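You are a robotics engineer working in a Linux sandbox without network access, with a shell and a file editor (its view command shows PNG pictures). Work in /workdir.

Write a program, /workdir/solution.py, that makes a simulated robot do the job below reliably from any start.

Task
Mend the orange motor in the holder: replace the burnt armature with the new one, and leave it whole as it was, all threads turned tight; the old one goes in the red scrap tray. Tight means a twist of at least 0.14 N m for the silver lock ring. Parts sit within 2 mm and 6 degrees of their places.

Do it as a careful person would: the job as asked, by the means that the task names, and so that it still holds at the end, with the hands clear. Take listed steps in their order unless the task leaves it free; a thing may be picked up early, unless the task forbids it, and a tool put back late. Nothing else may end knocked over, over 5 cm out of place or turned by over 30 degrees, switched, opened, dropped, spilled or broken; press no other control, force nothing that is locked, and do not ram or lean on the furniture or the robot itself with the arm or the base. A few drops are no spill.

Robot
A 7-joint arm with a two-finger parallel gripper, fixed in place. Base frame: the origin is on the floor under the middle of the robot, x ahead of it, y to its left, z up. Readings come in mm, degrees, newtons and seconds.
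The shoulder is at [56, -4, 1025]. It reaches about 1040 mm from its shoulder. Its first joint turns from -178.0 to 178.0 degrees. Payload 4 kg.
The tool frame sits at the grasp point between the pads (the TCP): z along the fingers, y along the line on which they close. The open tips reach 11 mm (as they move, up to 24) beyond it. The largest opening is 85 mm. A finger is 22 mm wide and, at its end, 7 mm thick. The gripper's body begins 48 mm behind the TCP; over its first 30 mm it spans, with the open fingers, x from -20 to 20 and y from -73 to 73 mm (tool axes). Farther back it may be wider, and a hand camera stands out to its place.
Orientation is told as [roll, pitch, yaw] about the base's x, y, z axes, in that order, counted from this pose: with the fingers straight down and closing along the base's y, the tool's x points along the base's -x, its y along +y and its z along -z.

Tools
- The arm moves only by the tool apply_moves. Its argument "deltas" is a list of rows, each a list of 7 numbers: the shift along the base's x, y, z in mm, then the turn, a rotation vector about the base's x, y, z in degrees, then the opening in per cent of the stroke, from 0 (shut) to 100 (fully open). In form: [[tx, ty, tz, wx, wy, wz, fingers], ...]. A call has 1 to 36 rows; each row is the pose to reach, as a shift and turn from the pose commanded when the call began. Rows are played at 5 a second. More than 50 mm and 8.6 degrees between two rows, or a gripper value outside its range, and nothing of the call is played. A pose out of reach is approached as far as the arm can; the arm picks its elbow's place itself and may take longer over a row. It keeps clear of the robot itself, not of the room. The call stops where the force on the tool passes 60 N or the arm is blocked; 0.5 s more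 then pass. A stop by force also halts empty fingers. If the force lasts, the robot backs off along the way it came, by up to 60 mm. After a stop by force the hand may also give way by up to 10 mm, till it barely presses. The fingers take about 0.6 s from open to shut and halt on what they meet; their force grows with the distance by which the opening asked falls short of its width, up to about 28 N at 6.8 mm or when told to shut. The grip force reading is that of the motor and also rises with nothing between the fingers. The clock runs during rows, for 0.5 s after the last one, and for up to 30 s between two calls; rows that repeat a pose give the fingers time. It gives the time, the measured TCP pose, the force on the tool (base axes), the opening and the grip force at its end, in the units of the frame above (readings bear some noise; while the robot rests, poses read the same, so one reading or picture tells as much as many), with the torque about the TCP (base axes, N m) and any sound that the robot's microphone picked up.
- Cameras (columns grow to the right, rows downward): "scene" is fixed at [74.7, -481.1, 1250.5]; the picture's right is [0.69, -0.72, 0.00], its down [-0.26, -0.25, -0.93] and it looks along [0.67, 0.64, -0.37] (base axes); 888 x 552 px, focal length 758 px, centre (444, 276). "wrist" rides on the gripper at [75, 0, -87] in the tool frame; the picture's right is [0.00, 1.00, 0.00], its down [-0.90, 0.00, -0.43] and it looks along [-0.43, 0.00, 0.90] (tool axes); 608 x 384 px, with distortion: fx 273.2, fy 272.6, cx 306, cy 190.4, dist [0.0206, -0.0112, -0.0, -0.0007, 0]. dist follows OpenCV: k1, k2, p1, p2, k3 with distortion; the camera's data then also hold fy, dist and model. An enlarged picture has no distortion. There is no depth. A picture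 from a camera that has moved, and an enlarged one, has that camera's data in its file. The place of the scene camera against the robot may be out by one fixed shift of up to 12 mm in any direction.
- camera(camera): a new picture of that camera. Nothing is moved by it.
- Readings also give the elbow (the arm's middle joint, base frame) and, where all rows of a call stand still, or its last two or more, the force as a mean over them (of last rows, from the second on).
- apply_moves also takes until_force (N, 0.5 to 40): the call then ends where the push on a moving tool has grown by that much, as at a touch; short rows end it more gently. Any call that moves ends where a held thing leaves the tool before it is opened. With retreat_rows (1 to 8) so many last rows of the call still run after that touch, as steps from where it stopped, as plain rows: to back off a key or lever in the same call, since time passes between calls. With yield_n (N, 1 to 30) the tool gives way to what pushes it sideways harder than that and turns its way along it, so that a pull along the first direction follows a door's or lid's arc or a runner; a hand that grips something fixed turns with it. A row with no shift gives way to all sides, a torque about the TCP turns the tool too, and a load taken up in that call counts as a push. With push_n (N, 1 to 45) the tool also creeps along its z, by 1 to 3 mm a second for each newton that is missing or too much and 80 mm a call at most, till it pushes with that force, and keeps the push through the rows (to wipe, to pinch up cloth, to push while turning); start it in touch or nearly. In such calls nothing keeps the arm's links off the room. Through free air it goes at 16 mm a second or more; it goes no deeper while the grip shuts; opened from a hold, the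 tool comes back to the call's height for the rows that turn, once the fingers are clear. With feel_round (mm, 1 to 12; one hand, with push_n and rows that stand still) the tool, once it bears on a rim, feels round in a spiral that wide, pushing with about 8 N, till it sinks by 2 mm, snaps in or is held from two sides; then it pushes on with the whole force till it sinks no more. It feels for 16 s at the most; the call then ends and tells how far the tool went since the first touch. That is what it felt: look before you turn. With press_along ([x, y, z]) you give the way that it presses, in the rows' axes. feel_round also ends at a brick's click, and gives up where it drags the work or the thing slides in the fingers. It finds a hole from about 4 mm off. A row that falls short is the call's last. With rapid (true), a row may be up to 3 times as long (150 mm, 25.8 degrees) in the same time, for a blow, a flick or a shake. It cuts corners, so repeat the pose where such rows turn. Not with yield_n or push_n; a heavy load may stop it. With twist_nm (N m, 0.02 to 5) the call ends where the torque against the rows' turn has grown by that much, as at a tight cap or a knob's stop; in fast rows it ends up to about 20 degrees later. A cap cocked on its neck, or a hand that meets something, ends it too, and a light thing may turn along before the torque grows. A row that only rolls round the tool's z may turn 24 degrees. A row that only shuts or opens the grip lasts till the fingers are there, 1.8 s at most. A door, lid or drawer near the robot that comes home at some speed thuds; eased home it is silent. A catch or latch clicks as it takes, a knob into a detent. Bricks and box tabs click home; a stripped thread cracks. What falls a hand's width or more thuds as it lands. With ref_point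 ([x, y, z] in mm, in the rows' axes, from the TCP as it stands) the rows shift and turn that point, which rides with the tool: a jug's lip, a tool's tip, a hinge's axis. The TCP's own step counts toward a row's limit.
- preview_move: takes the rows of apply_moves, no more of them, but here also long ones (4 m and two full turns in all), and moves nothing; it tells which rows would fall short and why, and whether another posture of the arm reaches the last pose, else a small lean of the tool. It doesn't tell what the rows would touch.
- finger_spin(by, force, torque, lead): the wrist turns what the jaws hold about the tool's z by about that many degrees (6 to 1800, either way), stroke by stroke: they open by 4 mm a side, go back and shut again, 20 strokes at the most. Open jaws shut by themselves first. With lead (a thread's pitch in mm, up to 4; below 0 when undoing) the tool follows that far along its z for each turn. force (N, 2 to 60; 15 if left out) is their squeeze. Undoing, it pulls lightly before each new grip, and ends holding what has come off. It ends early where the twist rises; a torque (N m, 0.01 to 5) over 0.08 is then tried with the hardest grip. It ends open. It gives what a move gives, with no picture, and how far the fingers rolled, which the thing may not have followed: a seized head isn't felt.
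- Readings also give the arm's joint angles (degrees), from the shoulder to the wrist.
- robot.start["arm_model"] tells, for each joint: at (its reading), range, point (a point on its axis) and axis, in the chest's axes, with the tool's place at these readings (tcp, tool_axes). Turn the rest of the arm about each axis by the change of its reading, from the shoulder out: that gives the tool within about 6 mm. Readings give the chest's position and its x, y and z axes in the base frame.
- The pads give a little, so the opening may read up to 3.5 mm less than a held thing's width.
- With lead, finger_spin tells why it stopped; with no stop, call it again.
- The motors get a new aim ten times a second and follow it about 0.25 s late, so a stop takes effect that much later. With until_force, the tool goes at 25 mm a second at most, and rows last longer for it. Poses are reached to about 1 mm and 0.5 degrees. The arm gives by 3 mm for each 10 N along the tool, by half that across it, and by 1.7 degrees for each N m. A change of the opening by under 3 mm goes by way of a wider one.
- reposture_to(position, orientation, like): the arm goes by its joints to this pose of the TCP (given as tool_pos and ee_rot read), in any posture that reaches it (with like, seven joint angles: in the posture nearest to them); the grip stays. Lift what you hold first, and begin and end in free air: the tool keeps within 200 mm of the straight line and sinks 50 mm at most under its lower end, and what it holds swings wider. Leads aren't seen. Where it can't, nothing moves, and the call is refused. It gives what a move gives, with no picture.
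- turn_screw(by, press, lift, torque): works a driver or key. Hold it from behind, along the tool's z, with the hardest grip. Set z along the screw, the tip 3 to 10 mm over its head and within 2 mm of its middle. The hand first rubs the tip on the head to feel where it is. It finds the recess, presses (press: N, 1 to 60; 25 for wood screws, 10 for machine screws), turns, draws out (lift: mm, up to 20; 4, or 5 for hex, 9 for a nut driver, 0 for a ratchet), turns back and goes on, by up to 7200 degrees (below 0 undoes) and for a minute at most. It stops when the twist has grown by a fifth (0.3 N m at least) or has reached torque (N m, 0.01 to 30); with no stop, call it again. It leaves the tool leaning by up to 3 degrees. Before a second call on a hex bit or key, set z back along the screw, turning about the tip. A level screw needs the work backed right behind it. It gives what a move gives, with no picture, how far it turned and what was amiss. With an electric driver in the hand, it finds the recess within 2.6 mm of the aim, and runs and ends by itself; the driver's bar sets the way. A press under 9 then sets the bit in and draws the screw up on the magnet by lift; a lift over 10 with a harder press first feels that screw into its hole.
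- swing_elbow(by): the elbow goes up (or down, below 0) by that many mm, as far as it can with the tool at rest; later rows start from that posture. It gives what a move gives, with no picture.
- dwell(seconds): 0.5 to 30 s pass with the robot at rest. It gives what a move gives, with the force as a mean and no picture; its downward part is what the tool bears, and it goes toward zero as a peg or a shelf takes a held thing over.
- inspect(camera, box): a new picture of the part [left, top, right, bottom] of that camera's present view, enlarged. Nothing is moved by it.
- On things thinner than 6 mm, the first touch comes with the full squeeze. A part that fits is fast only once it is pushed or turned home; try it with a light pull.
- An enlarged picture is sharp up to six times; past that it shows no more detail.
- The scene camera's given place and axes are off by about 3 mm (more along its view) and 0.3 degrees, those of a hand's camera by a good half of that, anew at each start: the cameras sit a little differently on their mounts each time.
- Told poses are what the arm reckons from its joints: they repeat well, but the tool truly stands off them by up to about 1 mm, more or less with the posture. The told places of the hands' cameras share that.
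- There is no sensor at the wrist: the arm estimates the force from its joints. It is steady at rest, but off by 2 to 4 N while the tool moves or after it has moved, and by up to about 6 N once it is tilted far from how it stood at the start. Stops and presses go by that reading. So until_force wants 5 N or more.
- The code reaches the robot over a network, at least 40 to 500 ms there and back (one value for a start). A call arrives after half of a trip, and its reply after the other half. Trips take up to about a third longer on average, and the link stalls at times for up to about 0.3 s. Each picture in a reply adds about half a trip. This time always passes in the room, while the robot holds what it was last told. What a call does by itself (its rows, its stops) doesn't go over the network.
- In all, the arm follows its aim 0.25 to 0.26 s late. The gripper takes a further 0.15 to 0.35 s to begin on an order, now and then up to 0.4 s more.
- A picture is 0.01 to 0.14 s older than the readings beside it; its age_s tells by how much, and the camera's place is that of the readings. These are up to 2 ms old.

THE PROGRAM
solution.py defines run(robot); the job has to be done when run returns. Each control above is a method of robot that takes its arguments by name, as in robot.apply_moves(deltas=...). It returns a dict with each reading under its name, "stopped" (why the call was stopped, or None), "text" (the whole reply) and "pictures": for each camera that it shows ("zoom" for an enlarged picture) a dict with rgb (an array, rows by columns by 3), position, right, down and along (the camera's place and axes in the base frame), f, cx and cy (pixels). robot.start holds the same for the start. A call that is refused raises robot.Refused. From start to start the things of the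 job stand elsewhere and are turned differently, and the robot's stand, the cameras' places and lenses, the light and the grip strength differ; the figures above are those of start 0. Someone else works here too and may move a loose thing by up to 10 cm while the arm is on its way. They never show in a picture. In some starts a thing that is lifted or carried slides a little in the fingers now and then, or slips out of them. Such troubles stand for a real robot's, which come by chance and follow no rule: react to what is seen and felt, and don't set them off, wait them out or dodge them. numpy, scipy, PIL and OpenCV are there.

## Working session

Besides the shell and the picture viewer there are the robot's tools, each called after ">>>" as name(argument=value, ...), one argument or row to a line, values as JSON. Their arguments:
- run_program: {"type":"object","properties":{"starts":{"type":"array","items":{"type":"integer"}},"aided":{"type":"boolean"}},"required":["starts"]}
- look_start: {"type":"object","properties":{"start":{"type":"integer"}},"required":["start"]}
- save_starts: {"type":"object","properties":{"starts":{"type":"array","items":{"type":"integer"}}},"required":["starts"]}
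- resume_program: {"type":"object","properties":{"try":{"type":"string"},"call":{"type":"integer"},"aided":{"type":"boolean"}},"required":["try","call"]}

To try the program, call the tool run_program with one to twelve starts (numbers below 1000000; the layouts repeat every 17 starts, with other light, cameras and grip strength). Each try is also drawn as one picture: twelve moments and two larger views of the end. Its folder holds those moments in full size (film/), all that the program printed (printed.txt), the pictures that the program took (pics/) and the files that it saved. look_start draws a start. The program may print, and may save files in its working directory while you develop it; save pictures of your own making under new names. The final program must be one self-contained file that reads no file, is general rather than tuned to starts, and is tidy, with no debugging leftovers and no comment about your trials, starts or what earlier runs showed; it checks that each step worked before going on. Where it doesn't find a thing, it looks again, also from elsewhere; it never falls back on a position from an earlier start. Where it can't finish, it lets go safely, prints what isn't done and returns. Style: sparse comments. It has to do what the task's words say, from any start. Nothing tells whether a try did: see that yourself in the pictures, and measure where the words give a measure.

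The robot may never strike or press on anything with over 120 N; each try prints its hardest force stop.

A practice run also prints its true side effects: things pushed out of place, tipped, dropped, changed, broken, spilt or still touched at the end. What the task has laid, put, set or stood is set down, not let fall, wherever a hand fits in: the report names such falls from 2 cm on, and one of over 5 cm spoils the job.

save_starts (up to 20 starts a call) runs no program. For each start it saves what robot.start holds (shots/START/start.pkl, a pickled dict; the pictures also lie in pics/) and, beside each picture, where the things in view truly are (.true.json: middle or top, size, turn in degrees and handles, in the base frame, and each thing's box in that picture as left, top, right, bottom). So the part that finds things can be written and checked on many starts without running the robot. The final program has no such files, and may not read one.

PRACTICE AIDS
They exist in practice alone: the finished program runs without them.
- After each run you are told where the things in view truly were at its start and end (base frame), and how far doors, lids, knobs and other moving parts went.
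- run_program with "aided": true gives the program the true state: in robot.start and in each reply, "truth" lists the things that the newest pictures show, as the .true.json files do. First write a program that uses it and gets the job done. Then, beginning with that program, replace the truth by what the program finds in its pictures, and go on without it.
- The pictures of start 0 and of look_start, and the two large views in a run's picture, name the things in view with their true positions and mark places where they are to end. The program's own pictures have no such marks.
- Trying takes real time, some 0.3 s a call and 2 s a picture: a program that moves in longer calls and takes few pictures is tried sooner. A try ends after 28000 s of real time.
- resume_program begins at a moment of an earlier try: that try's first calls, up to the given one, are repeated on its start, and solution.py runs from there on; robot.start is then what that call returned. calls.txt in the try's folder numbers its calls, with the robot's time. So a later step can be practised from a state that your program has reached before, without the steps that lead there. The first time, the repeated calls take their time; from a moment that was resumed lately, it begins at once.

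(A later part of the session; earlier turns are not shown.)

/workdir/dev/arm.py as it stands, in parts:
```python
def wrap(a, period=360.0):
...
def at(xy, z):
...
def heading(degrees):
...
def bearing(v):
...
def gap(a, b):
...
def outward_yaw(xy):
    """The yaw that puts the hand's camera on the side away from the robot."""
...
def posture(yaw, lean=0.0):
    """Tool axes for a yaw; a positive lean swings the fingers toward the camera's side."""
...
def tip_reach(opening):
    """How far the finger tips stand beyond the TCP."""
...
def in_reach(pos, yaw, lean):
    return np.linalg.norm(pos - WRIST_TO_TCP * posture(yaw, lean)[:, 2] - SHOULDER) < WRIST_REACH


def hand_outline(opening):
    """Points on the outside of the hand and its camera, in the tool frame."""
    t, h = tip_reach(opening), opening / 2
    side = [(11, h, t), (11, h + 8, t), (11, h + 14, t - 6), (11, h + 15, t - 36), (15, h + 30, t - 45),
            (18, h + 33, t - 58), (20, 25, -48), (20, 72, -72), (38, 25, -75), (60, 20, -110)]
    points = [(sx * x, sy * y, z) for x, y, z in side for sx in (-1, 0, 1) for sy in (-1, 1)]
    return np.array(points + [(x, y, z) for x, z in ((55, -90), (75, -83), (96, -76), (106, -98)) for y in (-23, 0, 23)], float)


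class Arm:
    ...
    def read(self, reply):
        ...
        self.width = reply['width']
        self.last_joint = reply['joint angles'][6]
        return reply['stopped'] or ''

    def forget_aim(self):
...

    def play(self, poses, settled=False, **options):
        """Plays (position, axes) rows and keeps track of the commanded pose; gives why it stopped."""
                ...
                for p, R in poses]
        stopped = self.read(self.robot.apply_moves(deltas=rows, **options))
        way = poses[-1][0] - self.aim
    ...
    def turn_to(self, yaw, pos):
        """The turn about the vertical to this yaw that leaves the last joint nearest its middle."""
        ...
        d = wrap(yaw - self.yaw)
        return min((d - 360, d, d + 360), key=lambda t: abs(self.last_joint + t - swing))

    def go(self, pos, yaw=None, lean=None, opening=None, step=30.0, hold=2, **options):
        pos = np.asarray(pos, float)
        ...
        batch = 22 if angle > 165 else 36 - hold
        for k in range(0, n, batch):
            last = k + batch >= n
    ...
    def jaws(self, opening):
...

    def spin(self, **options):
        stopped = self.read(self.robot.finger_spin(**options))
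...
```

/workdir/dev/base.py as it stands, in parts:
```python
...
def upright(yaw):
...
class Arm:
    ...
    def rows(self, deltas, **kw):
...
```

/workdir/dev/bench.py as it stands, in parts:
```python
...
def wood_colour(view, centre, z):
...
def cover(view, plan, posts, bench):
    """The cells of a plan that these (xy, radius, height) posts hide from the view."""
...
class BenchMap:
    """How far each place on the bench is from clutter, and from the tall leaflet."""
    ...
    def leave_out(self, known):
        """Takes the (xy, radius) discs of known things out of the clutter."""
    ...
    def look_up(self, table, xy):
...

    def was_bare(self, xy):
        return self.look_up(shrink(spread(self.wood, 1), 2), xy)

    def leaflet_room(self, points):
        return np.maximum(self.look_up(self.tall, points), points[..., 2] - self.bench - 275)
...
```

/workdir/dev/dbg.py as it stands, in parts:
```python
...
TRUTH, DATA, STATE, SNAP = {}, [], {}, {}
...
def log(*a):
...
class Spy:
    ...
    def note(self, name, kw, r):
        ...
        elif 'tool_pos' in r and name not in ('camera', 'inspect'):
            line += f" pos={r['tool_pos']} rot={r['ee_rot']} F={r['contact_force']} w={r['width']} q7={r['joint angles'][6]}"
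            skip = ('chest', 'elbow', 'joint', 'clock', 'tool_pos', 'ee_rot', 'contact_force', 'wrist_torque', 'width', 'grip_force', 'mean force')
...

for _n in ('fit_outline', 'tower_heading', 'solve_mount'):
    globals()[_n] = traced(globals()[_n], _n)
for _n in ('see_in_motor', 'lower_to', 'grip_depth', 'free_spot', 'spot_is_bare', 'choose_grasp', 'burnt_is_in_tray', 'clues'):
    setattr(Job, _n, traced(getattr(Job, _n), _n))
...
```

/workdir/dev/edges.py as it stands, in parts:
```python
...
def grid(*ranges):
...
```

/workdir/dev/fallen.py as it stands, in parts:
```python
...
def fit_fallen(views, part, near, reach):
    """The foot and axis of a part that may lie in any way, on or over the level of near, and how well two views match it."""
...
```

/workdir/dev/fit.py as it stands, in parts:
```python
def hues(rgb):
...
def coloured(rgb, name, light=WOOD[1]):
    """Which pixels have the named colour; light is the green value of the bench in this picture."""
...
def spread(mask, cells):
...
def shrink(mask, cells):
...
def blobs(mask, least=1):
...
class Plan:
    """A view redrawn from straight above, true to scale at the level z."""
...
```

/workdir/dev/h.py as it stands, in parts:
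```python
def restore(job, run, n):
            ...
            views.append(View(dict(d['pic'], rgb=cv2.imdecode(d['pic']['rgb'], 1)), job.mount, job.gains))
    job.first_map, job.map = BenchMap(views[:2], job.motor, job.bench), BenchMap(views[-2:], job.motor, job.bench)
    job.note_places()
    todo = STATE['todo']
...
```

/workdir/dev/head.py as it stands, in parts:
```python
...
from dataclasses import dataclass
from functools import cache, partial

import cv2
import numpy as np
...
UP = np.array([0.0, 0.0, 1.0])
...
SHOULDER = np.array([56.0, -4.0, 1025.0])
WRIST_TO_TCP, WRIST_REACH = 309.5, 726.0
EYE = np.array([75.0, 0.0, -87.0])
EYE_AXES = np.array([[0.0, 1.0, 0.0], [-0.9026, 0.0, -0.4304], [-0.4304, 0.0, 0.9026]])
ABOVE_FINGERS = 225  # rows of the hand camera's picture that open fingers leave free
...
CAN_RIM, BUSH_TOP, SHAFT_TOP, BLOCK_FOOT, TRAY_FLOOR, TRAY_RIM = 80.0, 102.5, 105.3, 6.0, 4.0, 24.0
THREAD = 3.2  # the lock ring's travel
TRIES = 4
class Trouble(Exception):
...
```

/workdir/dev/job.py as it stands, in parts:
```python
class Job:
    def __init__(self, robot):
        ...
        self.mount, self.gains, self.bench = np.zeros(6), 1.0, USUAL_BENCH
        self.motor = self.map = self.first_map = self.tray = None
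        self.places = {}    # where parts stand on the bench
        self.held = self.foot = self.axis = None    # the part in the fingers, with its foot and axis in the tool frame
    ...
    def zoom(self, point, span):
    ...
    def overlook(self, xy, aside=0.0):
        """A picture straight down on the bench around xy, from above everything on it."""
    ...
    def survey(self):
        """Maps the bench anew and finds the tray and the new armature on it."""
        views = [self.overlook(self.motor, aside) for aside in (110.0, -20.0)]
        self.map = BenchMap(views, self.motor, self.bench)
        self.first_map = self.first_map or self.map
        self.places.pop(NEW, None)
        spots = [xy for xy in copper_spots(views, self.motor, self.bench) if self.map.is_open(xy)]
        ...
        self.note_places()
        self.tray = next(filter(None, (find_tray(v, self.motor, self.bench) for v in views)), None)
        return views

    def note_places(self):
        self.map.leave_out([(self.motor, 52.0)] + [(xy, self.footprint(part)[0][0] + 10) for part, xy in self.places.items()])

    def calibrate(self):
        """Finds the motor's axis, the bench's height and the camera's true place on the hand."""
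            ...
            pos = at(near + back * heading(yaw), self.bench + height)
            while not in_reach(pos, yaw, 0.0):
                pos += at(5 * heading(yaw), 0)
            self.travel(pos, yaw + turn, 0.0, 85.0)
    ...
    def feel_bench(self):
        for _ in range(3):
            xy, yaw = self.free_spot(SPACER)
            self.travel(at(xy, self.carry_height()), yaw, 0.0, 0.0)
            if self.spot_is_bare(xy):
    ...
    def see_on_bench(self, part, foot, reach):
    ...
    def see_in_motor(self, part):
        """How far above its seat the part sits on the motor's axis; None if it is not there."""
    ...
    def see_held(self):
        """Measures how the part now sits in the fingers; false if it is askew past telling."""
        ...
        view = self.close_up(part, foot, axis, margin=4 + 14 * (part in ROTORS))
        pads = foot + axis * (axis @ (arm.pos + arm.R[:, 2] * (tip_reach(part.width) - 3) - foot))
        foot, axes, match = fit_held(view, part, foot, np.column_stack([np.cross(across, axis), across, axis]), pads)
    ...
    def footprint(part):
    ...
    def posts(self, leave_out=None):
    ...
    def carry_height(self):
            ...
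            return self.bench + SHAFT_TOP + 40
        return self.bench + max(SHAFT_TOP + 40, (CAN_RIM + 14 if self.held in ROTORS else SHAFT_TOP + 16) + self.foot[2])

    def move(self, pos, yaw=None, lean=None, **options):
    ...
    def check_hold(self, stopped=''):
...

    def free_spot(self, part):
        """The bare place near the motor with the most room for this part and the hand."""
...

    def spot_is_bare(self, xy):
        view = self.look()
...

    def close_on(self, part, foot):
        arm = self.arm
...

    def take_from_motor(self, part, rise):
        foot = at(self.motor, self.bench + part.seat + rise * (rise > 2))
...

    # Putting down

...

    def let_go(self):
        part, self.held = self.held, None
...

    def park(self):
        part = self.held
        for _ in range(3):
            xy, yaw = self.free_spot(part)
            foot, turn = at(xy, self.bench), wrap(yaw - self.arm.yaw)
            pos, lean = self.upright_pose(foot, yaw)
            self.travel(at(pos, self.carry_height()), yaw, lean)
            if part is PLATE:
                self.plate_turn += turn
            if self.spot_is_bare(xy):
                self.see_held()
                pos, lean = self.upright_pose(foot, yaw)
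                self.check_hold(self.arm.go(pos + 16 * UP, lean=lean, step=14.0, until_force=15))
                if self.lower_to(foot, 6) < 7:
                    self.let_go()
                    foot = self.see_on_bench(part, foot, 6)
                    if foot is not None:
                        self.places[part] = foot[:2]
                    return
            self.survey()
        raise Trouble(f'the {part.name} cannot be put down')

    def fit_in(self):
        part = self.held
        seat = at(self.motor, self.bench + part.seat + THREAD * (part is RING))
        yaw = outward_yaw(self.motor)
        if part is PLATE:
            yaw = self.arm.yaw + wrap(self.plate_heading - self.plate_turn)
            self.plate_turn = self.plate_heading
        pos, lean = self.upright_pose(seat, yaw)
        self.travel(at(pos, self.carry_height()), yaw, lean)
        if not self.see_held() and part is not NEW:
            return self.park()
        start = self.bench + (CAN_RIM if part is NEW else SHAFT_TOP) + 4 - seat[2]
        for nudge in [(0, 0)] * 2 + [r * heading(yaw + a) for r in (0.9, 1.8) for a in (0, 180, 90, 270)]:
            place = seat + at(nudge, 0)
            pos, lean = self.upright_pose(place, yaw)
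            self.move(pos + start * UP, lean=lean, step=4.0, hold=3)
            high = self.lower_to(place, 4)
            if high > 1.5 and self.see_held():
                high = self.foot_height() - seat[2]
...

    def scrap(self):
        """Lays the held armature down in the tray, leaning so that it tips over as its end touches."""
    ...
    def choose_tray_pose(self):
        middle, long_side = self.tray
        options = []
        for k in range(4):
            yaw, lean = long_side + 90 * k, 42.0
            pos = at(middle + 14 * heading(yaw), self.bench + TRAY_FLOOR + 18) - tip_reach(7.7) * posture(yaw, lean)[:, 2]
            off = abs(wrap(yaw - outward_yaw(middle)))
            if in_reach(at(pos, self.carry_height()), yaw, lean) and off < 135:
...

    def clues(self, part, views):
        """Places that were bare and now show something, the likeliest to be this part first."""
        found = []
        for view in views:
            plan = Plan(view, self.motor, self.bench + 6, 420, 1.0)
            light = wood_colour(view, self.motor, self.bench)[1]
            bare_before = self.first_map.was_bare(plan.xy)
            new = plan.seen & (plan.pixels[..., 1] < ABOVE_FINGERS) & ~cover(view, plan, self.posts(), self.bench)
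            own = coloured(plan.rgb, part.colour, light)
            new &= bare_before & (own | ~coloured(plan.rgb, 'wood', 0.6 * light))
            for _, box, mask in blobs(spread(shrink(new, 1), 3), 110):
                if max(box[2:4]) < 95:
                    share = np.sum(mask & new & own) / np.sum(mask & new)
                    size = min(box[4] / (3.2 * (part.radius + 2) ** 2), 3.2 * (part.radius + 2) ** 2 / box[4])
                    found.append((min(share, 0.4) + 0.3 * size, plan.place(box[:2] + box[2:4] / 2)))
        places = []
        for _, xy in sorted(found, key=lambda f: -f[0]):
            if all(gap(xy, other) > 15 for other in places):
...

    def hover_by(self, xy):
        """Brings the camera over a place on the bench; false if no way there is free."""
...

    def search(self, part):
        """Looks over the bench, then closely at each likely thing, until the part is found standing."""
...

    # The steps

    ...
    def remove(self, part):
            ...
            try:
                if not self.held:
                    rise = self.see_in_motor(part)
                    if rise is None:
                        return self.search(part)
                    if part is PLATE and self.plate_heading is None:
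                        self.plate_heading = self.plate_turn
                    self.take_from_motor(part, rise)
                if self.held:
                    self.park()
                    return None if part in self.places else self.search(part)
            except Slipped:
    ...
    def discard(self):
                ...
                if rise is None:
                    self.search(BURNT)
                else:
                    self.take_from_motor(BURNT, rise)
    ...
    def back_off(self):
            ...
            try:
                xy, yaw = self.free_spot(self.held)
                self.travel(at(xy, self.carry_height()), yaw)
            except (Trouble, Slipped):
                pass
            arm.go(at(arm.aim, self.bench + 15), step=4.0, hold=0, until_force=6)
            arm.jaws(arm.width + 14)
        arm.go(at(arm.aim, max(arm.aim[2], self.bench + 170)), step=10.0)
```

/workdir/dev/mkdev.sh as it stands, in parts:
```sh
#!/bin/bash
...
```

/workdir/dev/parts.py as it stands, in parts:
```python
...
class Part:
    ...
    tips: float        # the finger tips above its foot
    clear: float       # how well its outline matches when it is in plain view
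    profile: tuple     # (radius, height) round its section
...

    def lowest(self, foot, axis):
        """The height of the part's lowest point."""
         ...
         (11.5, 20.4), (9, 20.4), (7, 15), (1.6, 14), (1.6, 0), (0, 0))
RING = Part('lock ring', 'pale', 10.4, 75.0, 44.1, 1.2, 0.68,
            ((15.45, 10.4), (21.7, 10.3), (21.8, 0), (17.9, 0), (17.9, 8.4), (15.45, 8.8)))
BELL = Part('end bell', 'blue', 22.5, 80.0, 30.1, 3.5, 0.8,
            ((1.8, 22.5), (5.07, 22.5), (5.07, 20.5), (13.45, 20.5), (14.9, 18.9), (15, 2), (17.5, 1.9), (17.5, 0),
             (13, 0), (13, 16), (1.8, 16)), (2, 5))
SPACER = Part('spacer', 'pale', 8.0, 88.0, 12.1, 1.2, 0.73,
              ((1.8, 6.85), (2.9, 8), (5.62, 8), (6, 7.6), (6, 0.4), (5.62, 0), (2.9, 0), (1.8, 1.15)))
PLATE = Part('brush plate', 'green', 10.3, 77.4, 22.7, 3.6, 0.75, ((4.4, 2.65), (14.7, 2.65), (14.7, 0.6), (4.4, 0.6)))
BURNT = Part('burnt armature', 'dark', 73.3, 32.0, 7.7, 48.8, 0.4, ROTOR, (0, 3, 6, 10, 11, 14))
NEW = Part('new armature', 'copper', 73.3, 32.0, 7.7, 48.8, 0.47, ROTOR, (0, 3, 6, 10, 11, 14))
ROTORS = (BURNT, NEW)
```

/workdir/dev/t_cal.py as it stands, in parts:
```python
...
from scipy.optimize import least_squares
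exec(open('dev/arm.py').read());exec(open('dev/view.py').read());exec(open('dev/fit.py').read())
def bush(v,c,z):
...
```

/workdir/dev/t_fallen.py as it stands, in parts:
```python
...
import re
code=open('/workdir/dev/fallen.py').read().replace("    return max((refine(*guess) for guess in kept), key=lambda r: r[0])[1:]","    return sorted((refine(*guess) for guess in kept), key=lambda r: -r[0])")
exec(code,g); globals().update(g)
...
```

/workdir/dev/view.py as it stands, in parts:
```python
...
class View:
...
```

```bash
cd /workdir; cp dev/job.py dev/job_018.py; python3 - <<'E'
def edit(path, *pairs):
    s=open(path).read()
    for a,b in pairs:
        if isinstance(a,tuple):
            a=s[s.index(a[0]):s.index(a[1],s.index(a[0]))]
        assert s.count(a)==1,(path,a,s.count(a))
        s=s.replace(a,b)
    open(path,'w').write(s)
edit('dev/head.py',("WRIST_TO_TCP, WRIST_REACH = 309.5, 726.0\n","WRIST_TO_TCP, WRIST_NEAREST, WRIST_FARTHEST = 309.5, 360.0, 726.0\nLEANS = (-35.0, 62.0)  # how far the hand can lean down by the bench\n"))
edit('dev/arm.py',
 ("    return np.linalg.norm(pos - WRIST_TO_TCP * posture(yaw, lean)[:, 2] - SHOULDER) < WRIST_REACH\n",
  "    span = np.linalg.norm(pos - WRIST_TO_TCP * posture(yaw, lean)[:, 2] - SHOULDER, axis=-1)\n    return (span > WRIST_NEAREST) & (span < WRIST_FARTHEST)\n"),
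 ("(38, 25, -75), (60, 20, -110)]\n","(38, 25, -75), (60, 20, -110)]\n    side += [(x, y, z) for x, y in ((47, 15), (33, 33), (15, 47)) for z in range(-130, -360, -25)]\n"),
 ('"""Points on the outside of the hand and its camera, in the tool frame."""','"""Points on the outside of the hand, its camera and the wrist, in the tool frame."""'),
 ("        self.last_joint = reply['joint angles'][6]\n","        self.joints = np.array(reply['joint angles'], float)\n"),
 ("self.last_joint + t","self.joints[6] + t"),
 (("    def play(self","        stopped = self.read(self.robot.apply"),'''    def rows(self, poses):
        return [[*map(float, p - self.aim), *map(float, Rot.from_matrix(R @ self.aim_R.T).as_rotvec(degrees=True)), float(self.grip)]
                for p, R in poses]

    def play(self, poses, settled=False, **options):
        """Plays (position, axes) rows and keeps track of the commanded pose; gives why it stopped."""
'''),
 ("deltas=rows, **options","deltas=self.rows(poses), **options"),
 (("    def go(self","        for k in range(0, n, batch)"),'''    def path(self, pos, yaw, lean, step, most_turn):
        lean = self.lean if lean is None else lean
        turn = 0.0 if yaw is None else self.turn_to(yaw, pos)
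        rest = Rot.from_matrix(posture(self.yaw, lean).T @ self.aim_R).as_rotvec()
        angle = abs(turn) + np.degrees(np.linalg.norm(rest))
        n = int(max(1, np.ceil(np.linalg.norm(pos - self.aim) / step), np.ceil(angle / most_turn)))
        return [(self.aim + (pos - self.aim) * k / n, posture(self.yaw + turn * k / n, lean) @ Rot.from_rotvec(rest * (1 - k / n)).as_matrix())
                for k in range(1, n + 1)], angle

    def can_reach(self, over, pos, yaw, lean):
        poses, _ = self.path(over, yaw, lean, 80.0, 20.0)
        return 'every row is in reach' in self.robot.preview_move(deltas=self.rows(poses + [(pos, poses[-1][1])]))['text']

    def go(self, pos, yaw=None, lean=None, opening=None, step=30.0, hold=2, **options):
        if opening is not None:
            self.grip = float(np.clip(opening / 0.85, 0, 100))
        poses, angle = self.path(pos, yaw, lean, step, 7.5)
        n, batch = len(poses), 22 if angle > 165 else 36 - hold
'''),
 ("    def spin(self",'''    def untwist(self, joints):
        """Goes back to the posture with these joint angles, where big leans have led the arm away from it."""
        if np.abs(self.joints - joints).max() > 50:
            self.read(self.robot.reposture_to(position=self.r['tool_pos'], orientation=self.r['ee_rot'], like=joints.tolist()))
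            self.forget_aim()

    def spin(self'''))
edit('dev/parts.py',
 ("    clear: float ","    waist: float       # where it is gripped when it has fallen over\n    clear: float "),
 ("44.1, 1.2, 0.68","44.1, 1.2, 5.2, 0.68"),("30.1, 3.5, 0.8","30.1, 3.5, 11.0, 0.8"),("12.1, 1.2, 0.73","12.1, 1.2, 4.2, 0.73"),
 ("22.7, 3.6, 0.75","22.7, 3.6, 1.6, 0.75"),("7.7, 48.8, 0.4,","7.7, 48.8, 53.0, 0.4,"),("7.7, 48.8, 0.47","7.7, 48.8, 53.0, 0.47"),
 (("    def lowest","ROTOR = "),'''    def lowest(self, foot, axis, up=UP):
        """The height of the part's lowest point."""
        r, h = np.array([*self.profile, (0.0, self.height)]).T
        return foot @ up + np.min(h * (axis @ up) - r * np.linalg.norm(np.cross(axis, up)))


'''))
open('dev/fallen.py','a').write('''

def share_of(colour, view, points):
    return np.mean(coloured(view.sample(view.project(points)), colour))


def identify(views, part, near, reach):
    """The foot and axis of the part, if these two views show it."""
    foot, axis, match = fit_fallen(views, part, near, reach)
    if match < 0.6 * part.clear:
        return None
    if part is NEW and share_of('copper', views[0], foot + axis * np.linspace(42, 56, 30)[:, None]) < 0.25:
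        return None
    if part is PLATE:
        # The disc looks alike from both sides, but for the towers.
        towers = share_of('brass', views[0], foot + axis * part.waist + grid((9, 1.0), (9, 1.0)) @ views[0].axes[:2]) > 0.08
        if towers != (axis @ (views[0].eye - foot) > 0):
            foot, axis = foot + 2 * part.waist * axis, -axis
    if part in ROTORS and abs(axis[2]) < 0.1:
        level = at(heading(bearing(axis)), 0)
        foot, axis = foot + (axis - level) * part.height / 2, level
    return foot, axis


def changed(plan, before):
    """The cells of a plan that look different in an earlier one."""
    now, old = (cv2.blur(np.dstack([0.5 * np.log(p.rgb[..., 1] + 5), *hues(p.rgb)]), (3, 3)) for p in (plan, before))
    near = np.ones((7, 7))
    return (np.maximum(now - cv2.dilate(old, near), cv2.erode(old, near) - now).max(-1) > 0.16) | ~before.seen


def standing_lean(axis):
    """The lean of the hand at which a part with this axis in the tool frame is upright."""
    return np.degrees(np.arctan2(axis[0], -axis[2]))


def resting_lean(part, axis):
    """The lean for setting it down: near enough to upright to settle so, or else on its side."""
    wanted = standing_lean(axis)
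    lean = np.clip(wanted, *LEANS)
    if abs(wanted - lean) > (8 if part in ROTORS else 45) and part is not PLATE:
        return np.clip(wanted - np.copysign(90, wanted), *LEANS)
    return lean


def side_grip(part, foot, axis, yaw, lean, width):
    """The tool's position for a grip on a fallen part that keeps the tips off the bench, now and when it is set down."""
    R = posture(yaw, lean)
    later = R @ posture(yaw, resting_lean(part, R.T @ axis)).T @ UP
    across, deep = (grid((9, 0.5), (6, 0.5)) + [0, 8]).T
    tips = foot + axis * part.waist - across[:, None] * R[:, 0] + deep[:, None] * R[:, 2]
    corners = tips + np.array([-11, 11])[:, None, None] * R[:, 0]
    merit = np.minimum(np.minimum(11 - abs(across), deep), 6) + 0.05 * deep
    merit += 6 * np.minimum(corners[..., 2].min(0) - part.lowest(foot, axis) - 1.3, 0)
    merit += 0.7 * np.minimum((corners @ later).min(0) - part.lowest(foot, axis, later) - (5 if part is PLATE else 1), 0)
    if axis[2] > -0.6:
        merit += 3 * np.minimum(((corners - foot) @ axis).min(0) - min(part.tips, part.waist - 3), 0)
    return tips[merit.argmax()] - tip_reach(width) * R[:, 2], merit.max()
''')
edit('dev/job.py',
 ("        self.motor = self.map = self.first_map = self.tray = None\n","        self.motor = self.map = self.tray = self.first_views = self.first_joints = None\n"),
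 ("        self.first_map = self.first_map or self.map\n","        if self.first_views is None:\n            self.first_views, self.first_joints = views, self.arm.joints\n"),
 ("        views = [self.overlook(self.motor, aside) for aside in (110.0, -20.0)]\n","        views = [self.overlook(self.motor, aside) for aside in (-20.0, 110.0)][::-1]\n"),
 ("        self.tray = next(filter","        if not self.held:\n            self.arm.untwist(self.first_joints)\n        self.tray = next(filter"),
 ("tip_reach(part.width) - 3) - foot))","tip_reach(arm.width) - 3) - foot))"),
 ("        return self.bench + max(SHAFT_TOP + 40, (CAN_RIM + 14 if self.held in ROTORS else SHAFT_TOP + 16) + self.foot[2])\n",
  "        hangs = np.linalg.norm(self.foot) + self.held.radius * abs(self.axis[0])\n        return self.bench + max(SHAFT_TOP + 40, (CAN_RIM + 14 if self.held in ROTORS else SHAFT_TOP + 16) + hangs)\n"),
 (("    def free_spot","    def spot_is_bare"),'''    def best_reachable(self, options):
        """The best of these (merit, position, yaw, lean) options that the arm can take up."""
        for _, pos, yaw, lean in sorted(options, key=lambda o: -o[0])[:16]:
            if self.arm.can_reach(at(pos, self.carry_height()), pos, yaw, lean):
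                return pos, yaw, lean
        return None

    def free_spot(self, radius, offset, lean, opening):
        """The bare place near the motor with the most room for a part and the hand; offset gives the tool's place from it for a yaw."""
        xy = grid((340, 10.0), (340, 10.0)) + self.motor
        reach = np.linalg.norm(xy - SHOULDER[:2], axis=1)
        xy = xy[(reach < 699) & (reach > 380) & (self.map.look_up(self.map.edge, xy) > radius + 30)]
        foot = np.column_stack([xy, np.full(len(xy), self.bench)])
        own = self.map.room(foot[:, None], self.posts()) - radius
        foot, own = foot[own > 6], own[own > 6]
        site = 0.1 * np.minimum(self.map.look_up(self.map.edge, foot), 110) - 0.05 * np.linalg.norm(foot[:, :2] - self.motor, axis=1)
        options = []
        for turn in range(-120, 121, 30):
            yaw = outward_yaw(self.motor) + turn
            pos = foot + offset(yaw)
            hand = self.hand_room(pos, yaw, lean, opening)
            merit = np.minimum(np.minimum(own, hand + 8), 28) + site - 0.03 * abs(turn)
            fit = np.flatnonzero((hand > 5) & in_reach(pos, yaw, lean) & in_reach(pos * [1, 1, 0] + self.carry_height() * UP, yaw, lean))
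            options += [(merit[k], pos[k], yaw, lean) for k in fit[np.argsort(-merit[fit])[:2]]]
        best = self.best_reachable(options)
        if best is None:
            raise Trouble('there is no room on the bench')
        return (best[0] - offset(best[1]))[:2], best[1]

'''),
 ("            xy, yaw = self.free_spot(SPACER)\n","            xy, yaw = self.free_spot(8.0, lambda yaw: tip_reach(0) * UP, 0.0, 20.0)\n"),
 ("            while not in_reach(pos, yaw, 0.0):\n","            while not in_reach(pos, yaw, 0.0) and gap(pos, SHOULDER) > 500:\n"),
 (("    def close_on","    def take_from_motor"),'''    def close_on(self, part, foot, axis=UP, goal=None, widest=0.0):
        arm = self.arm
        goal = self.grasp_pose(part, foot, arm.yaw, arm.lean) if goal is None else goal
        opening = arm.width
        arm.go(goal, step=3.0, hold=3, until_force=8)
        if np.linalg.norm(arm.pos - goal) > 1.8:
            return False
        arm.jaws(0)
        if not part.width - 1.2 < arm.width < max(part.width, widest) + 1.2:
            arm.jaws(opening)
            return False
        self.held = part
        self.foot, self.axis = arm.R.T @ (foot - arm.pos) * [1, 0, 1], arm.R.T @ axis * [1, 0, 1]
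        self.axis /= np.linalg.norm(self.axis)
        return True

'''),
 (("    # Putting down","    def let_go"),'''    def take_fallen(self, part, foot, axis, tried):
        """Grips a fallen part across its axis, leaning so that the hand can stand it up again."""
        width = part.width if part in ROTORS else 2 * part.radius
        ends = [(foot, axis)] + [(foot + axis * part.height, -axis)] * (part is SPACER)
        yaws = outward_yaw(foot) + np.arange(-150, 151, 30) if abs(axis[2]) > 0.96 else bearing(axis) + np.array([0, 180])
        leans = {NEW: (-40, 92), BURNT: (-180, 180)}.get(part, LEANS)
        options = []
        for (foot, axis), yaw, lean in product(ends, yaws, (-35, -24, -12, 0, 12, 24, 40, 55)):
            yaw = outward_yaw(foot) + np.clip(wrap(yaw - outward_yaw(foot)), -168, 168)
            pos, hold = side_grip(part, foot, axis, yaw, lean, width)
            wanted = standing_lean(posture(yaw, lean).T @ axis)
            merit = (2 * hold + np.clip(self.hand_room(pos, yaw, lean, width + 12, part), -40, 8) * 2.5
                     - 0.6 * min(abs(wanted - np.clip(wanted, *leans)), 60 if axis[2] > -0.6 else 180) - 0.15 * abs(wanted) * (part is NEW)
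                     - 0.1 * abs(lean) - 0.03 * abs(wrap(yaw - outward_yaw(foot))) - 15 * sum(abs(wrap(yaw - y)) + abs(lean - n) < 20 for y, n in tried))
            if in_reach(pos, yaw, lean) and in_reach(at(pos, self.carry_height()), yaw, lean):
                options.append((merit, pos, yaw, lean))
        best = self.best_reachable(options)
        if best is None:
            raise Trouble(f'the {part.name} lies out of reach')
        pos, yaw, lean = best
        foot, axis = min(ends, key=lambda end: abs(standing_lean(posture(yaw, lean).T @ end[1]) - 15))
        self.travel(at(pos, max(pos[2] + 40, self.carry_height())), yaw, lean, width + 12)
        if self.close_on(part, foot, axis, pos, width):
            self.move(self.arm.aim + 30 * UP, step=4.0, hold=0, until_force=25)
        else:
            tried.append((yaw, lean))

    # Putting down

    def rest_pose(self, place, yaw, lean):
        """The tool's position that has the held part's middle over this place and its lowest point on it."""
        foot, axis = posture(yaw, lean) @ self.foot, posture(yaw, lean) @ self.axis
        return place - at(foot + axis * self.held.height / 2, self.held.lowest(foot, axis))

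    def foot_height(self):
        return self.held.lowest(self.arm.pos + self.arm.R @ self.foot, self.arm.R @ self.axis)

    def lower_to(self, place, slack):
        """Lowers the held part till it touches; gives how far above this place it then is."""
        goal = self.rest_pose(place, self.arm.yaw, self.arm.lean)
        self.check_hold(self.arm.go(goal - slack * UP, step=1.5, hold=0, until_force=6))
        return self.foot_height() - place[2]

    def roll_over(self):
        """With the plate's rim on the bench, draws the hand round that point so that the plate turns in the fingers onto its foot."""
        arm = self.arm
        axis = arm.R @ self.axis
        away, first = -at(heading(bearing(axis)), 0), np.arcsin(axis[2])
        arc = [PLATE.radius * (away * (np.sin(a) - np.sin(first)) + UP * (np.cos(a) - np.cos(first))) for a in np.linspace(first, 0.8, 16)]
        arm.play([(arm.aim + shift - 0.8 * UP, arm.aim_R) for shift in arc])

'''),
 (("    def park(self)","    def scrap"),'''    def park(self):
        """Sets the held part down on a bare place, as upright as the hand can lean; gives that place."""
        part = self.held
        for _ in range(3):
            lean = resting_lean(part, self.axis)
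            size = part.height / 2 if part in ROTORS else part.radius + 8 * (abs(standing_lean(self.axis) - lean) > 10)
            xy, yaw = self.free_spot(size, lambda yaw: self.rest_pose(np.zeros(3), yaw, lean), lean, self.arm.width + 18)
            place, turn = at(xy, self.bench), wrap(yaw - self.arm.yaw)
            self.travel(at(self.rest_pose(place, yaw, lean), self.carry_height()), yaw, lean)
            if part is PLATE:
                self.plate_turn += turn
            if self.spot_is_bare(xy):
                self.see_held()
                lean = resting_lean(part, self.axis)
                tilt = abs(standing_lean(self.axis) - lean)
                self.check_hold(self.arm.go(self.rest_pose(place, yaw, lean) + 16 * UP, lean=lean, step=14.0, until_force=15))
                if self.lower_to(place, 6) < 7 + 5 * (tilt > 10):
                    if part is PLATE and tilt > 50:
                        self.roll_over()
                    self.let_go()
                    foot = self.see_on_bench(part, place, 6) if tilt < 10 else None
                    if foot is not None:
                        self.places[part] = foot[:2]
                    return xy
            self.survey()
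        raise Trouble(f'the {part.name} cannot be put down')

    def fitting_yaw(self, seat):
        yaw, lean = outward_yaw(self.motor), standing_lean(self.axis)
        if self.held is PLATE:
            yaw = self.arm.yaw + wrap(self.plate_heading - self.plate_turn)
            self.plate_turn = self.plate_heading
        elif abs(lean) > 25:
            poses = [(turn, self.rest_pose(seat, yaw + turn, lean)) for turn in range(-135, 136, 15)]
            others = [post for post in self.posts() if post[0] is not self.motor]
            best = self.best_reachable([(min(self.map.room(pos + hand_outline(25) @ posture(yaw + turn, lean).T, others), 25) - 0.05 * abs(turn),
                                         pos, yaw + turn, lean) for turn, pos in poses if in_reach(pos, yaw + turn, lean)])
            return best and best[1]
        return yaw

    def fit_in(self):
        part = self.held
        seat = at(self.motor, self.bench + part.seat + THREAD * (part is RING))
        yaw, lean = self.fitting_yaw(seat), standing_lean(self.axis)
        if yaw is None:
            return self.park()
        self.travel(at(self.rest_pose(seat, yaw, lean), self.carry_height()), yaw, lean)
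        if not self.see_held() and part is not NEW:
            return self.park()
        start = self.bench + (CAN_RIM if part is NEW else SHAFT_TOP) + 4 - seat[2]
        for nudge in [(0, 0)] * 2 + [r * heading(yaw + a) for r in (0.9, 1.8, 3.0)[:2 + (part is NEW)] for a in (0, 180, 90, 270)]:
            place, lean = seat + at(nudge, 0), standing_lean(self.axis)
            self.move(self.rest_pose(place, yaw, lean) + start * UP, lean=lean, step=4.0, hold=3)
            high = self.lower_to(place, 4)
            if high > 1.5 and self.see_held():
                high = self.foot_height() - seat[2]
            if high < (4 if part is NEW else 1.8):
                return self.let_go()
            start = high + 3
            self.move(self.arm.aim + 3 * UP, step=1.5, hold=0)
        self.rise(4.0)
        self.park()

'''),
 ("            yaw, lean = long_side + 90 * k, 42.0\n            pos = at(middle + 14 * heading(yaw), self.bench + TRAY_FLOOR + 18) - tip_reach(7.7) * posture(yaw, lean)[:, 2]\n",
  "            yaw = long_side + 90 * k\n            pos = at(middle + 14 * heading(yaw), self.bench + TRAY_FLOOR + (18 if lean else 2)) - tip_reach(7.7) * posture(yaw, lean)[:, 2]\n"),
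 ("        middle, long_side = self.tray\n        options = []\n","        middle, long_side = self.tray\n        lean, options = 42.0 * (abs(standing_lean(self.axis)) < 45), []\n"),
 (("    def clues","    def hover_by"),'''    def clues(self, part, views):
        """Places that look different than at first, the likeliest to be this part first."""
        found = []
        plans = [Plan(View(v.pic, self.mount, self.gains), self.motor, self.bench + 6, 420, 1.0) for v in self.first_views + views]
        for view, plan in zip(views, plans[2:]):
            light = wood_colour(view, self.motor, self.bench)[1]
            own, known = coloured(plan.rgb, part.colour, light), cover(view, plan, self.posts()[2:], self.bench)
            new = plan.seen & (plan.pixels[..., 1] < ABOVE_FINGERS) & changed(plan, plans[0]) & changed(plan, plans[1])
            new &= (own | ~known & ~coloured(plan.rgb, 'wood', 0.6 * light)) & (self.map.look_up(self.map.tall, plan.xy) > -1)
            for _, box, mask in blobs(spread(shrink(new, 1), 3), 110):
                if max(box[2:4]) < 110:
                    size = box[4] / (3.2 * (part.radius + 3) ** 2)
                    merit = min(np.mean(own[mask & new]), 0.4) + 0.3 * min(size, 1 / size) - 0.45 * np.mean(known[mask])
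                    found.append((merit, plan.place(box[:2] + box[2:4] / 2)))
        return [xy for _, xy in sorted(found, key=lambda f: -f[0]) if self.map.look_up(self.map.edge, xy) > 0]

'''),
 (("    def search(self","    # The steps"),'''    def examine(self, part, near):
        """The foot and axis of the part, if two close looks show it near this place."""
        arm, span = self.arm, 110 if part in ROTORS else 2 * part.radius + 50
        if not self.hover_by(near[:2]):
            return None
        first = self.zoom(near + 10 * UP, span)
        sides = [arm.aim + at(45 * heading(arm.yaw + a), 0) for a in (-90, 90, 0)]
        self.move(max(sides, key=lambda pos: min(self.hand_room(pos, arm.yaw, arm.lean, 40.0), 20) * in_reach(pos, arm.yaw, arm.lean)))
        return identify([first, self.zoom(near + 10 * UP, span)], part, near, 20)

    def search(self, part):
        """Looks over the bench from more and more places, and closely at each likely thing."""
        examined = []
        for outward, asides in ((0, ()), (150, (120.0, -20.0)), (30, (260.0, 400.0))):
            centre = self.motor - outward * heading(outward_yaw(self.motor))
            views = [self.overlook(centre, aside) for aside in asides] or self.survey()
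            if part is NEW and NEW in self.places and not examined:
                examined.append(self.places[NEW])
                if self.hover_by(examined[0]):
                    foot = self.see_on_bench(NEW, at(examined[0], self.bench + BLOCK_FOOT), 12)
                    if foot is not None:
                        return foot, UP
                del self.places[NEW]
                examined.clear()
            most = len(examined) + 4
            for xy in self.clues(part, views):
                if len(examined) < most and all(gap(xy, other) > 15 for other in examined):
                    examined.append(xy)
                    found = self.examine(part, at(xy, self.bench))
                    if found:
                        return found
            found = not asides and self.examine(part, at(self.motor, self.bench + CAN_RIM - 8))
            if found:
                return found
        raise Trouble(f'the {part.name} is not to be found')

    def recover(self, part, near=None):
        """Finds a part that was moved or dropped and stands it up; a lying armature is taken up instead."""
        tried = []
        self.places.pop(part, None)
        for _ in range(2 * TRIES):
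            foot, axis = near is not None and self.examine(part, at(near, self.bench)) or self.search(part)
            if axis[2] > 0.99 and abs(foot[2] - self.bench - BLOCK_FOOT * (part is NEW)) < 2.5:
                if part is not PLATE or self.see_on_bench(PLATE, at(foot, self.bench), 4) is not None:
                    self.places[part] = foot[:2]
                    return self.note_places()
            self.note_places((foot + axis * part.height / 2)[:2], max(part.radius, part.height / 2) + 5)
            self.take_fallen(part, foot, axis, tried)
            if self.held in ROTORS:
                return
            near = self.park() if self.held else foot[:2]
            if part in self.places:
                return self.note_places()
        raise Trouble(f'the {part.name} cannot be stood up again')

'''),
 (("    def note_places","    def calibrate"),'''    def note_places(self, *disc):
        known = [(xy, self.footprint(part)[0][0] + 10) for part, xy in self.places.items()]
        self.map.leave_out([(self.motor, 52.0)] + known + [disc] * bool(disc))

'''),
 ("                        return self.search(part)\n                    if part is PLATE","                        return self.recover(part)\n                    if part is PLATE"),
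 ("                    self.park()\n                    return None if part in self.places else self.search(part)\n","                    near = self.park()\n                    return None if part in self.places else self.recover(part, near)\n"),
 ("                    self.search(BURNT)\n","                    self.recover(BURNT)\n"),
 ("                        self.search(part)\n                    self.take_from_bench(part)\n                    if not self.held:\n                        continue\n",
  "                        self.recover(part)\n                    if not self.held:\n                        self.take_from_bench(part)\n                    if not self.held:\n                        continue\n"),
 ("                xy, yaw = self.free_spot(self.held)\n                self.travel(at(xy, self.carry_height()), yaw)\n","                self.park()\n"),
 ("                pass\n            arm.go(at(arm.aim, self.bench + 15)","                pass\n        if self.held:\n            arm.go(at(arm.aim, self.bench + 15)"),
)
edit('dev/head.py',("from functools import cache, partial\n","from functools import cache, partial\nfrom itertools import product\n"))
edit('dev/bench.py',(("    def was_bare","    def leaflet_room"),""))
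edit('dev/job.py',(" & (self.map.look_up(self.map.tall, plan.xy) > -1)",""))
edit('dev/h.py',("    job.first_map, job.map = BenchMap(views[:2], job.motor, job.bench), BenchMap(views[-2:], job.motor, job.bench)\n","    job.first_views, job.map, job.first_joints = views[:2], BenchMap(views[-2:], job.motor, job.bench), job.arm.joints\n"))
edit('dev/dbg.py',("('fit_outline', 'tower_heading', 'solve_mount')","('fit_outline', 'tower_heading', 'solve_mount', 'fit_fallen', 'identify')"),("'burnt_is_in_tray', 'clues')","'burnt_is_in_tray', 'clues', 'best_reachable')"),
 ("q7={r['joint angles'][6]}","q={[round(q) for q in r['joint angles']]}"))
E
cat > dev/x2.py <<'E'


def spill(job, part, pick, lean, height, yaw=None, where=None):
    """Takes a part at one lean and drops it at another."""
    STATE['part'] = part.name
    if part is BURNT:
        job.see_in_motor(part)
        job.take_from_motor(part, 0)
    else:
        foot = at(job.places[part], job.bench + BLOCK_FOOT * (part is NEW))
        yaws = (job.plate_turn - 90, job.plate_turn + 90) if part is PLATE else outward_yaw(foot) + np.arange(-150, 151, 15)
        best = job.best_reachable([(min(job.hand_room(job.grasp_pose(part, foot, y, n), y, n, part.width + 16, part), 14) - 0.02 * abs(wrap(y - outward_yaw(foot))) - 0.3 * abs(n - pick),
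                                    job.grasp_pose(part, foot, y, n), y, n) for y in yaws for n in (pick, pick / 2, 0)])
        pos, y, n = best
        job.travel(at(pos, job.carry_height()), y, n, part.width + 16)
        job.move(pos + 20 * UP)
        assert job.close_on(part, foot)
        del job.places[part]
        job.rise(6.0)
    xy, y = job.free_spot(36 if part in ROTORS else 28, lambda yaw: job.rest_pose(np.zeros(3), yaw, lean), lean, job.arm.width + 18)
    xy = xy if where is None else where
    y = y if yaw is None else yaw
    pos = job.rest_pose(at(xy, job.bench + height), y, lean)
    job.travel(at(pos, max(job.carry_height(), pos[2])), y, lean)
    job.arm.go(pos, step=10.0, until_force=10)
    job.held = None
    job.arm.jaws(job.arm.width + 25)
    job.arm.jaws(job.arm.width)


def report(job, part, tag):
    job.overlook(job.motor, 40.0)
    t = TRUTH[part.name]
    log('=====', tag, part, t['centre'], 'tilt', t['tilt'], 'places', job.places.get(part))


def trial(job, part, *a, **k):
    spill(job, part, *a, **k)
    report(job, part, 'dropped')
    try:
        if part is BURNT:
            job.discard()
        elif part is NEW:
            job.install(NEW)
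        else:
            job.recover(part)
    except Trouble as e:
        log('===== TROUBLE', str(e))
        job.back_off()
    report(job, part, 'recovered')
E
cat > dev/x3.py <<'E'


def dev_main(job, todo):
    restore(job, '018_start120', 104)
    trial(job, BELL, -30, 62, 6)
    trial(job, SPACER, -24, 62, 5)
    trial(job, RING, -30, 62, 25)
    trial(job, PLATE, -30, 62, 4)
    trial(job, BURNT, 0, 60, 15)
    trial(job, NEW, 0, 60, 15)
E
dev/mkdev.sh dev/h.py dev/x2.py dev/x3.py
```

```text
(no output)
```

>>> resume_program(
  try="018_start120",
  call=104,
  aided=true,
)

```text
start 120: the program ran to its end; ended at 372 s after 25 calls; force stops 0; side effects: none; picture: runs/020_start120/film.png
truly, at the start (base frame, mm): new armature middle [646.0, -83.0, 802.0], turned -56.0 degrees; blue end bell middle [580.0, 5.0, 851.0], turned -90.0 degrees; silver lock ring middle [580.0, 5.0, 840.0], turned -90.0 degrees; red scrap tray top [560.0, -230.0, 764.0], turned -93.0 degrees; red scrap tray middle [560.0, -230.0, 772.0], turned -93.0 degrees; beech block middle [646.0, -83.0, 770.0], turned -48.0 degrees; insulating tape middle [745.0, -90.0, 769.0], turned 90.0 degrees
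truly, at the end (base frame, mm): new armature middle [646.0, -83.0, 802.0], turned -56.0 degrees; green brush plate middle [690.0, -175.0, 765.0], turned -89.0 degrees; cream shaft spacer middle [481.0, -15.0, 764.0], turned -134.0 degrees; blue end bell middle [700.0, 25.0, 771.0], turned -107.0 degrees; silver lock ring middle [541.0, -95.0, 765.0], turned 30.0 degrees; burnt armature middle [580.0, 5.0, 829.0], turned -90.0 degrees; red scrap tray top [560.0, -230.0, 764.0], turned -93.0 degrees; beech block middle [646.0, -83.0, 770.0], turned -48.0 degrees; insulating tape middle [745.0, -90.0, 769.0], turned 90.0 degrees; servo extension lead middle [859.0, 123.0, 761.0]; flat parts box lid middle [893.0, -67.0, 773.0], turned to -0.0 degrees (shut 0.0, open 170.0); silver can motor middle [897.0, 80.0, 767.0], turned -10.0 degrees; purple speed controller middle [906.0, 34.0, 765.0], turned 62.0 degrees; fan bag middle [893.0, -15.0, 762.0], turned 90.0 degrees; flat parts box middle [893.0, -66.0, 765.0], turned 114.0 degrees; bare-ended red wire middle [898.0, 92.0, 762.0]
truly, parts that move: flat parts box lid turns from 0 (shut) to 170 (open) degrees: -0 at the start, -0 to -0 on the way, -0 at the end
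FAILED olution.py", line 1428, in inner
    out = f(*a, **k)
  File "solution.py", line 957, in free_spot
    raise Trouble('there is no room on the bench')
<run_path>.Trouble: there is no room on the bench
```

```bash
cd /workdir; cat > dev/lg.sh <<'E'
#!/bin/bash
# lg.sh RUN FROM TO : compact log
sed -e 's/apply_moves/mv/' -e 's/ t=[0-9.]*//' -e 's/\(mv\|camera\|inspect\|preview_move\) \([a-z_]*\(<[a-z_]*\)\?\)[a-z_<]*/\2/' -e 's/ F=\[[^,]*, [^,]*, \([^]]*\)\]/ Fz=\1/' -e 's/, /,/g' -e 's/out of reach,approached as far as the arm can/OOR/' /workdir/runs/$1/log.txt | grep -v 'every row is in reach' | awk -v a=${2:-0} -v b=${3:-9999} '/^[0-9]/{n=$1} n>=a&&n<=b' | cut -c1-${4:-200}
E
chmod +x dev/lg.sh; dev/lg.sh 020_start120 1 20 260
```

```text
1 best_reachable [end bell] would fall short: row 4,5 (row 4: joint 6 at its end (1 is at the shoulder); short by 50.0 mm and 9.0 degrees; no clear posture reaches the last pose from here; it does with the tool turned by [19.0,-20.0,-11.0] degrees about the ba
2 best_reachable [end bell] would fall short: row 4,5 (row 4: joint 6 at its end (1 is at the shoulder); short by 48.0 mm and 9.0 degrees; no clear posture reaches the last pose from here; it does with the tool turned by [13.0,-25.0,-11.0] degrees about the ba
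3 best_reachable [end bell] would fall short: row 4,5 (row 4: joint 6 at its end (1 is at the shoulder); short by 48.0 mm and 9.0 degrees; no clear posture reaches the last pose from here; it does with the tool turned by [9.0,-29.0,0.0] degrees about the base 
4 best_reachable [end bell] would fall short: row 5,6 (row 5: joint 6 at its end (1 is at the shoulder); short by 42.0 mm and 8.0 degrees; no clear posture reaches the last pose from here; it does with the tool turned by [7.0,-27.0,-11.0] degrees about the bas
5 best_reachable [end bell] would fall short: row 5,6 (row 5: joint 6 at its end (1 is at the shoulder); short by 41.0 mm and 8.0 degrees; no clear posture reaches the last pose from here; it does with the tool turned by [16.0,-25.0,0.0] degrees about the base
6 best_reachable [end bell] would fall short: row 6,7 (row 6: joint 6 at its end (1 is at the shoulder); short by 26.0 mm and 6.0 degrees; no clear posture reaches the last pose from here; it does with the tool turned by [2.0,-14.0,5.0] degrees about the base 
7 best_reachable [end bell] would fall short: row 5,6 (row 5: joint 6 at its end (1 is at the shoulder); short by 27.0 mm and 6.0 degrees; no clear posture reaches the last pose from here; it does with the tool turned by [0.0,-14.0,-5.0] degrees about the base
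   > best_reachable [] [[684.33,13.51,787.7],107.62,-30]
9 travel [end bell] pos=[683.9,13.3,905.6] rot=[-0.4,-29.6,108.0] Fz=-0.5 w=46.5 q=[-13,62,-6,36,-21,95,-62]
10  [end bell] pos=[684.5,13.6,807.7] rot=[-0.1,-29.7,107.5] Fz=-0.7 w=46.5 q=[-13,68,-5,43,-21,84,-57]
11 close_on [end bell] pos=[684.6,13.9,787.5] rot=[-0.1,-29.7,107.5] Fz=1.7 w=46.5 q=[-13,69,-5,43,-21,83,-56]
12 close_on [end bell] pos=[684.3,14.2,787.7] rot=[-0.2,-29.7,107.5] Fz=1.4 w=30.0 q=[-13,69,-5,44,-21,82,-56]
13 rise [end bell] pos=[683.9,13.8,919.3] rot=[-0.2,-29.7,107.5] Fz=-0.7 w=30.0 q=[-13,62,-5,35,-22,97,-63] HELD end bell [-1.1,-0.2,19.4] tilt 0
   > best_reachable [] None
FAILED ck (most recent call last):
  File "solution.py",line 1529,in run
    globals().get('dev_main',Job.mend)(job,todo)
    ~~~~~~~~~~~~~~~~~~~~~~~~~~~~~~~~~~~^^^^^^^^^^^
  File "solution.py",line 1612,in dev_main
    trial(job,BELL,-30,62,6)
    ~~~~~^^^^^^^^^^^^^^^^^^^^^^^
  File "solution.py",line 1595,in trial
    spill(job,part,*a,**k)
    ~~~~~^^^^^^^^^^^^^^^^^^^^
  File "solution.py",line 1577,in spill
    xy,y = job.free_spot(36 if part in ROTORS else 28,lambda yaw: job.rest_pose(np.zeros(3),yaw,lean),lean,job.arm.width + 18)
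            ~~~~~~~~~~~~~^^^^^^^^^^^^^^^^^^^^^^^^^^^^^^^^^^^^^^^^^^^^^^^^^^^^^^^^^^^^^^^^^^^^^^^^^^^^^^^^^^^^^^^^^^^^^^^^^^^^^^^^^^^
  File "solution.py",line 1428,in inner
    out = f(*a,**k)
  File "solution.py",line 957,in free_spot
    raise Trouble('there is no room on the bench')
<run_path>.Trouble: there is no room on the bench

14  [end bell]
   > best_reachable [] [[699.88,13.79,787.7],90.96,-29.7]
   > free_spot [] [[699.69,24.73],90.96]
16 travel<park [end bell] pos=[700.1,13.6,919.3] rot=[-0.1,-29.5,91.1] Fz=-0.4 w=30.0 q=[-14,56,-4,46,-26,85,-73] HELD end bell [-1.9,0.9,19.8] tilt 0
17 spot_is_bare<park [end bell]
   > spot_is_bare [] True
18 see_held<park [end bell]
   > fit_held end bell shift [0.22,0.92,-0.4] pitch -0.18 match 1.01
19 park<back_off [end bell] pos=[700.7,13.6,803.8] rot=[-0.1,-29.5,91.1] Fz=1.4 w=30.0 q=[-14,64,-4,53,-27,72,-67] HELD end bell [-1.7,0.5,20.2] tilt 0
20 lower_to<park [end bell] pos=[700.0,13.9,788.0] rot=[-0.1,-29.5,91.1] Fz=0.4 w=30.0 q=[-14,65,-4,53,-27,71,-66] !! stopped in row 15: TOUCH HELD end bell [-1.3,-0.2,20.3] tilt 0
   > lower_to [] -0.2
```

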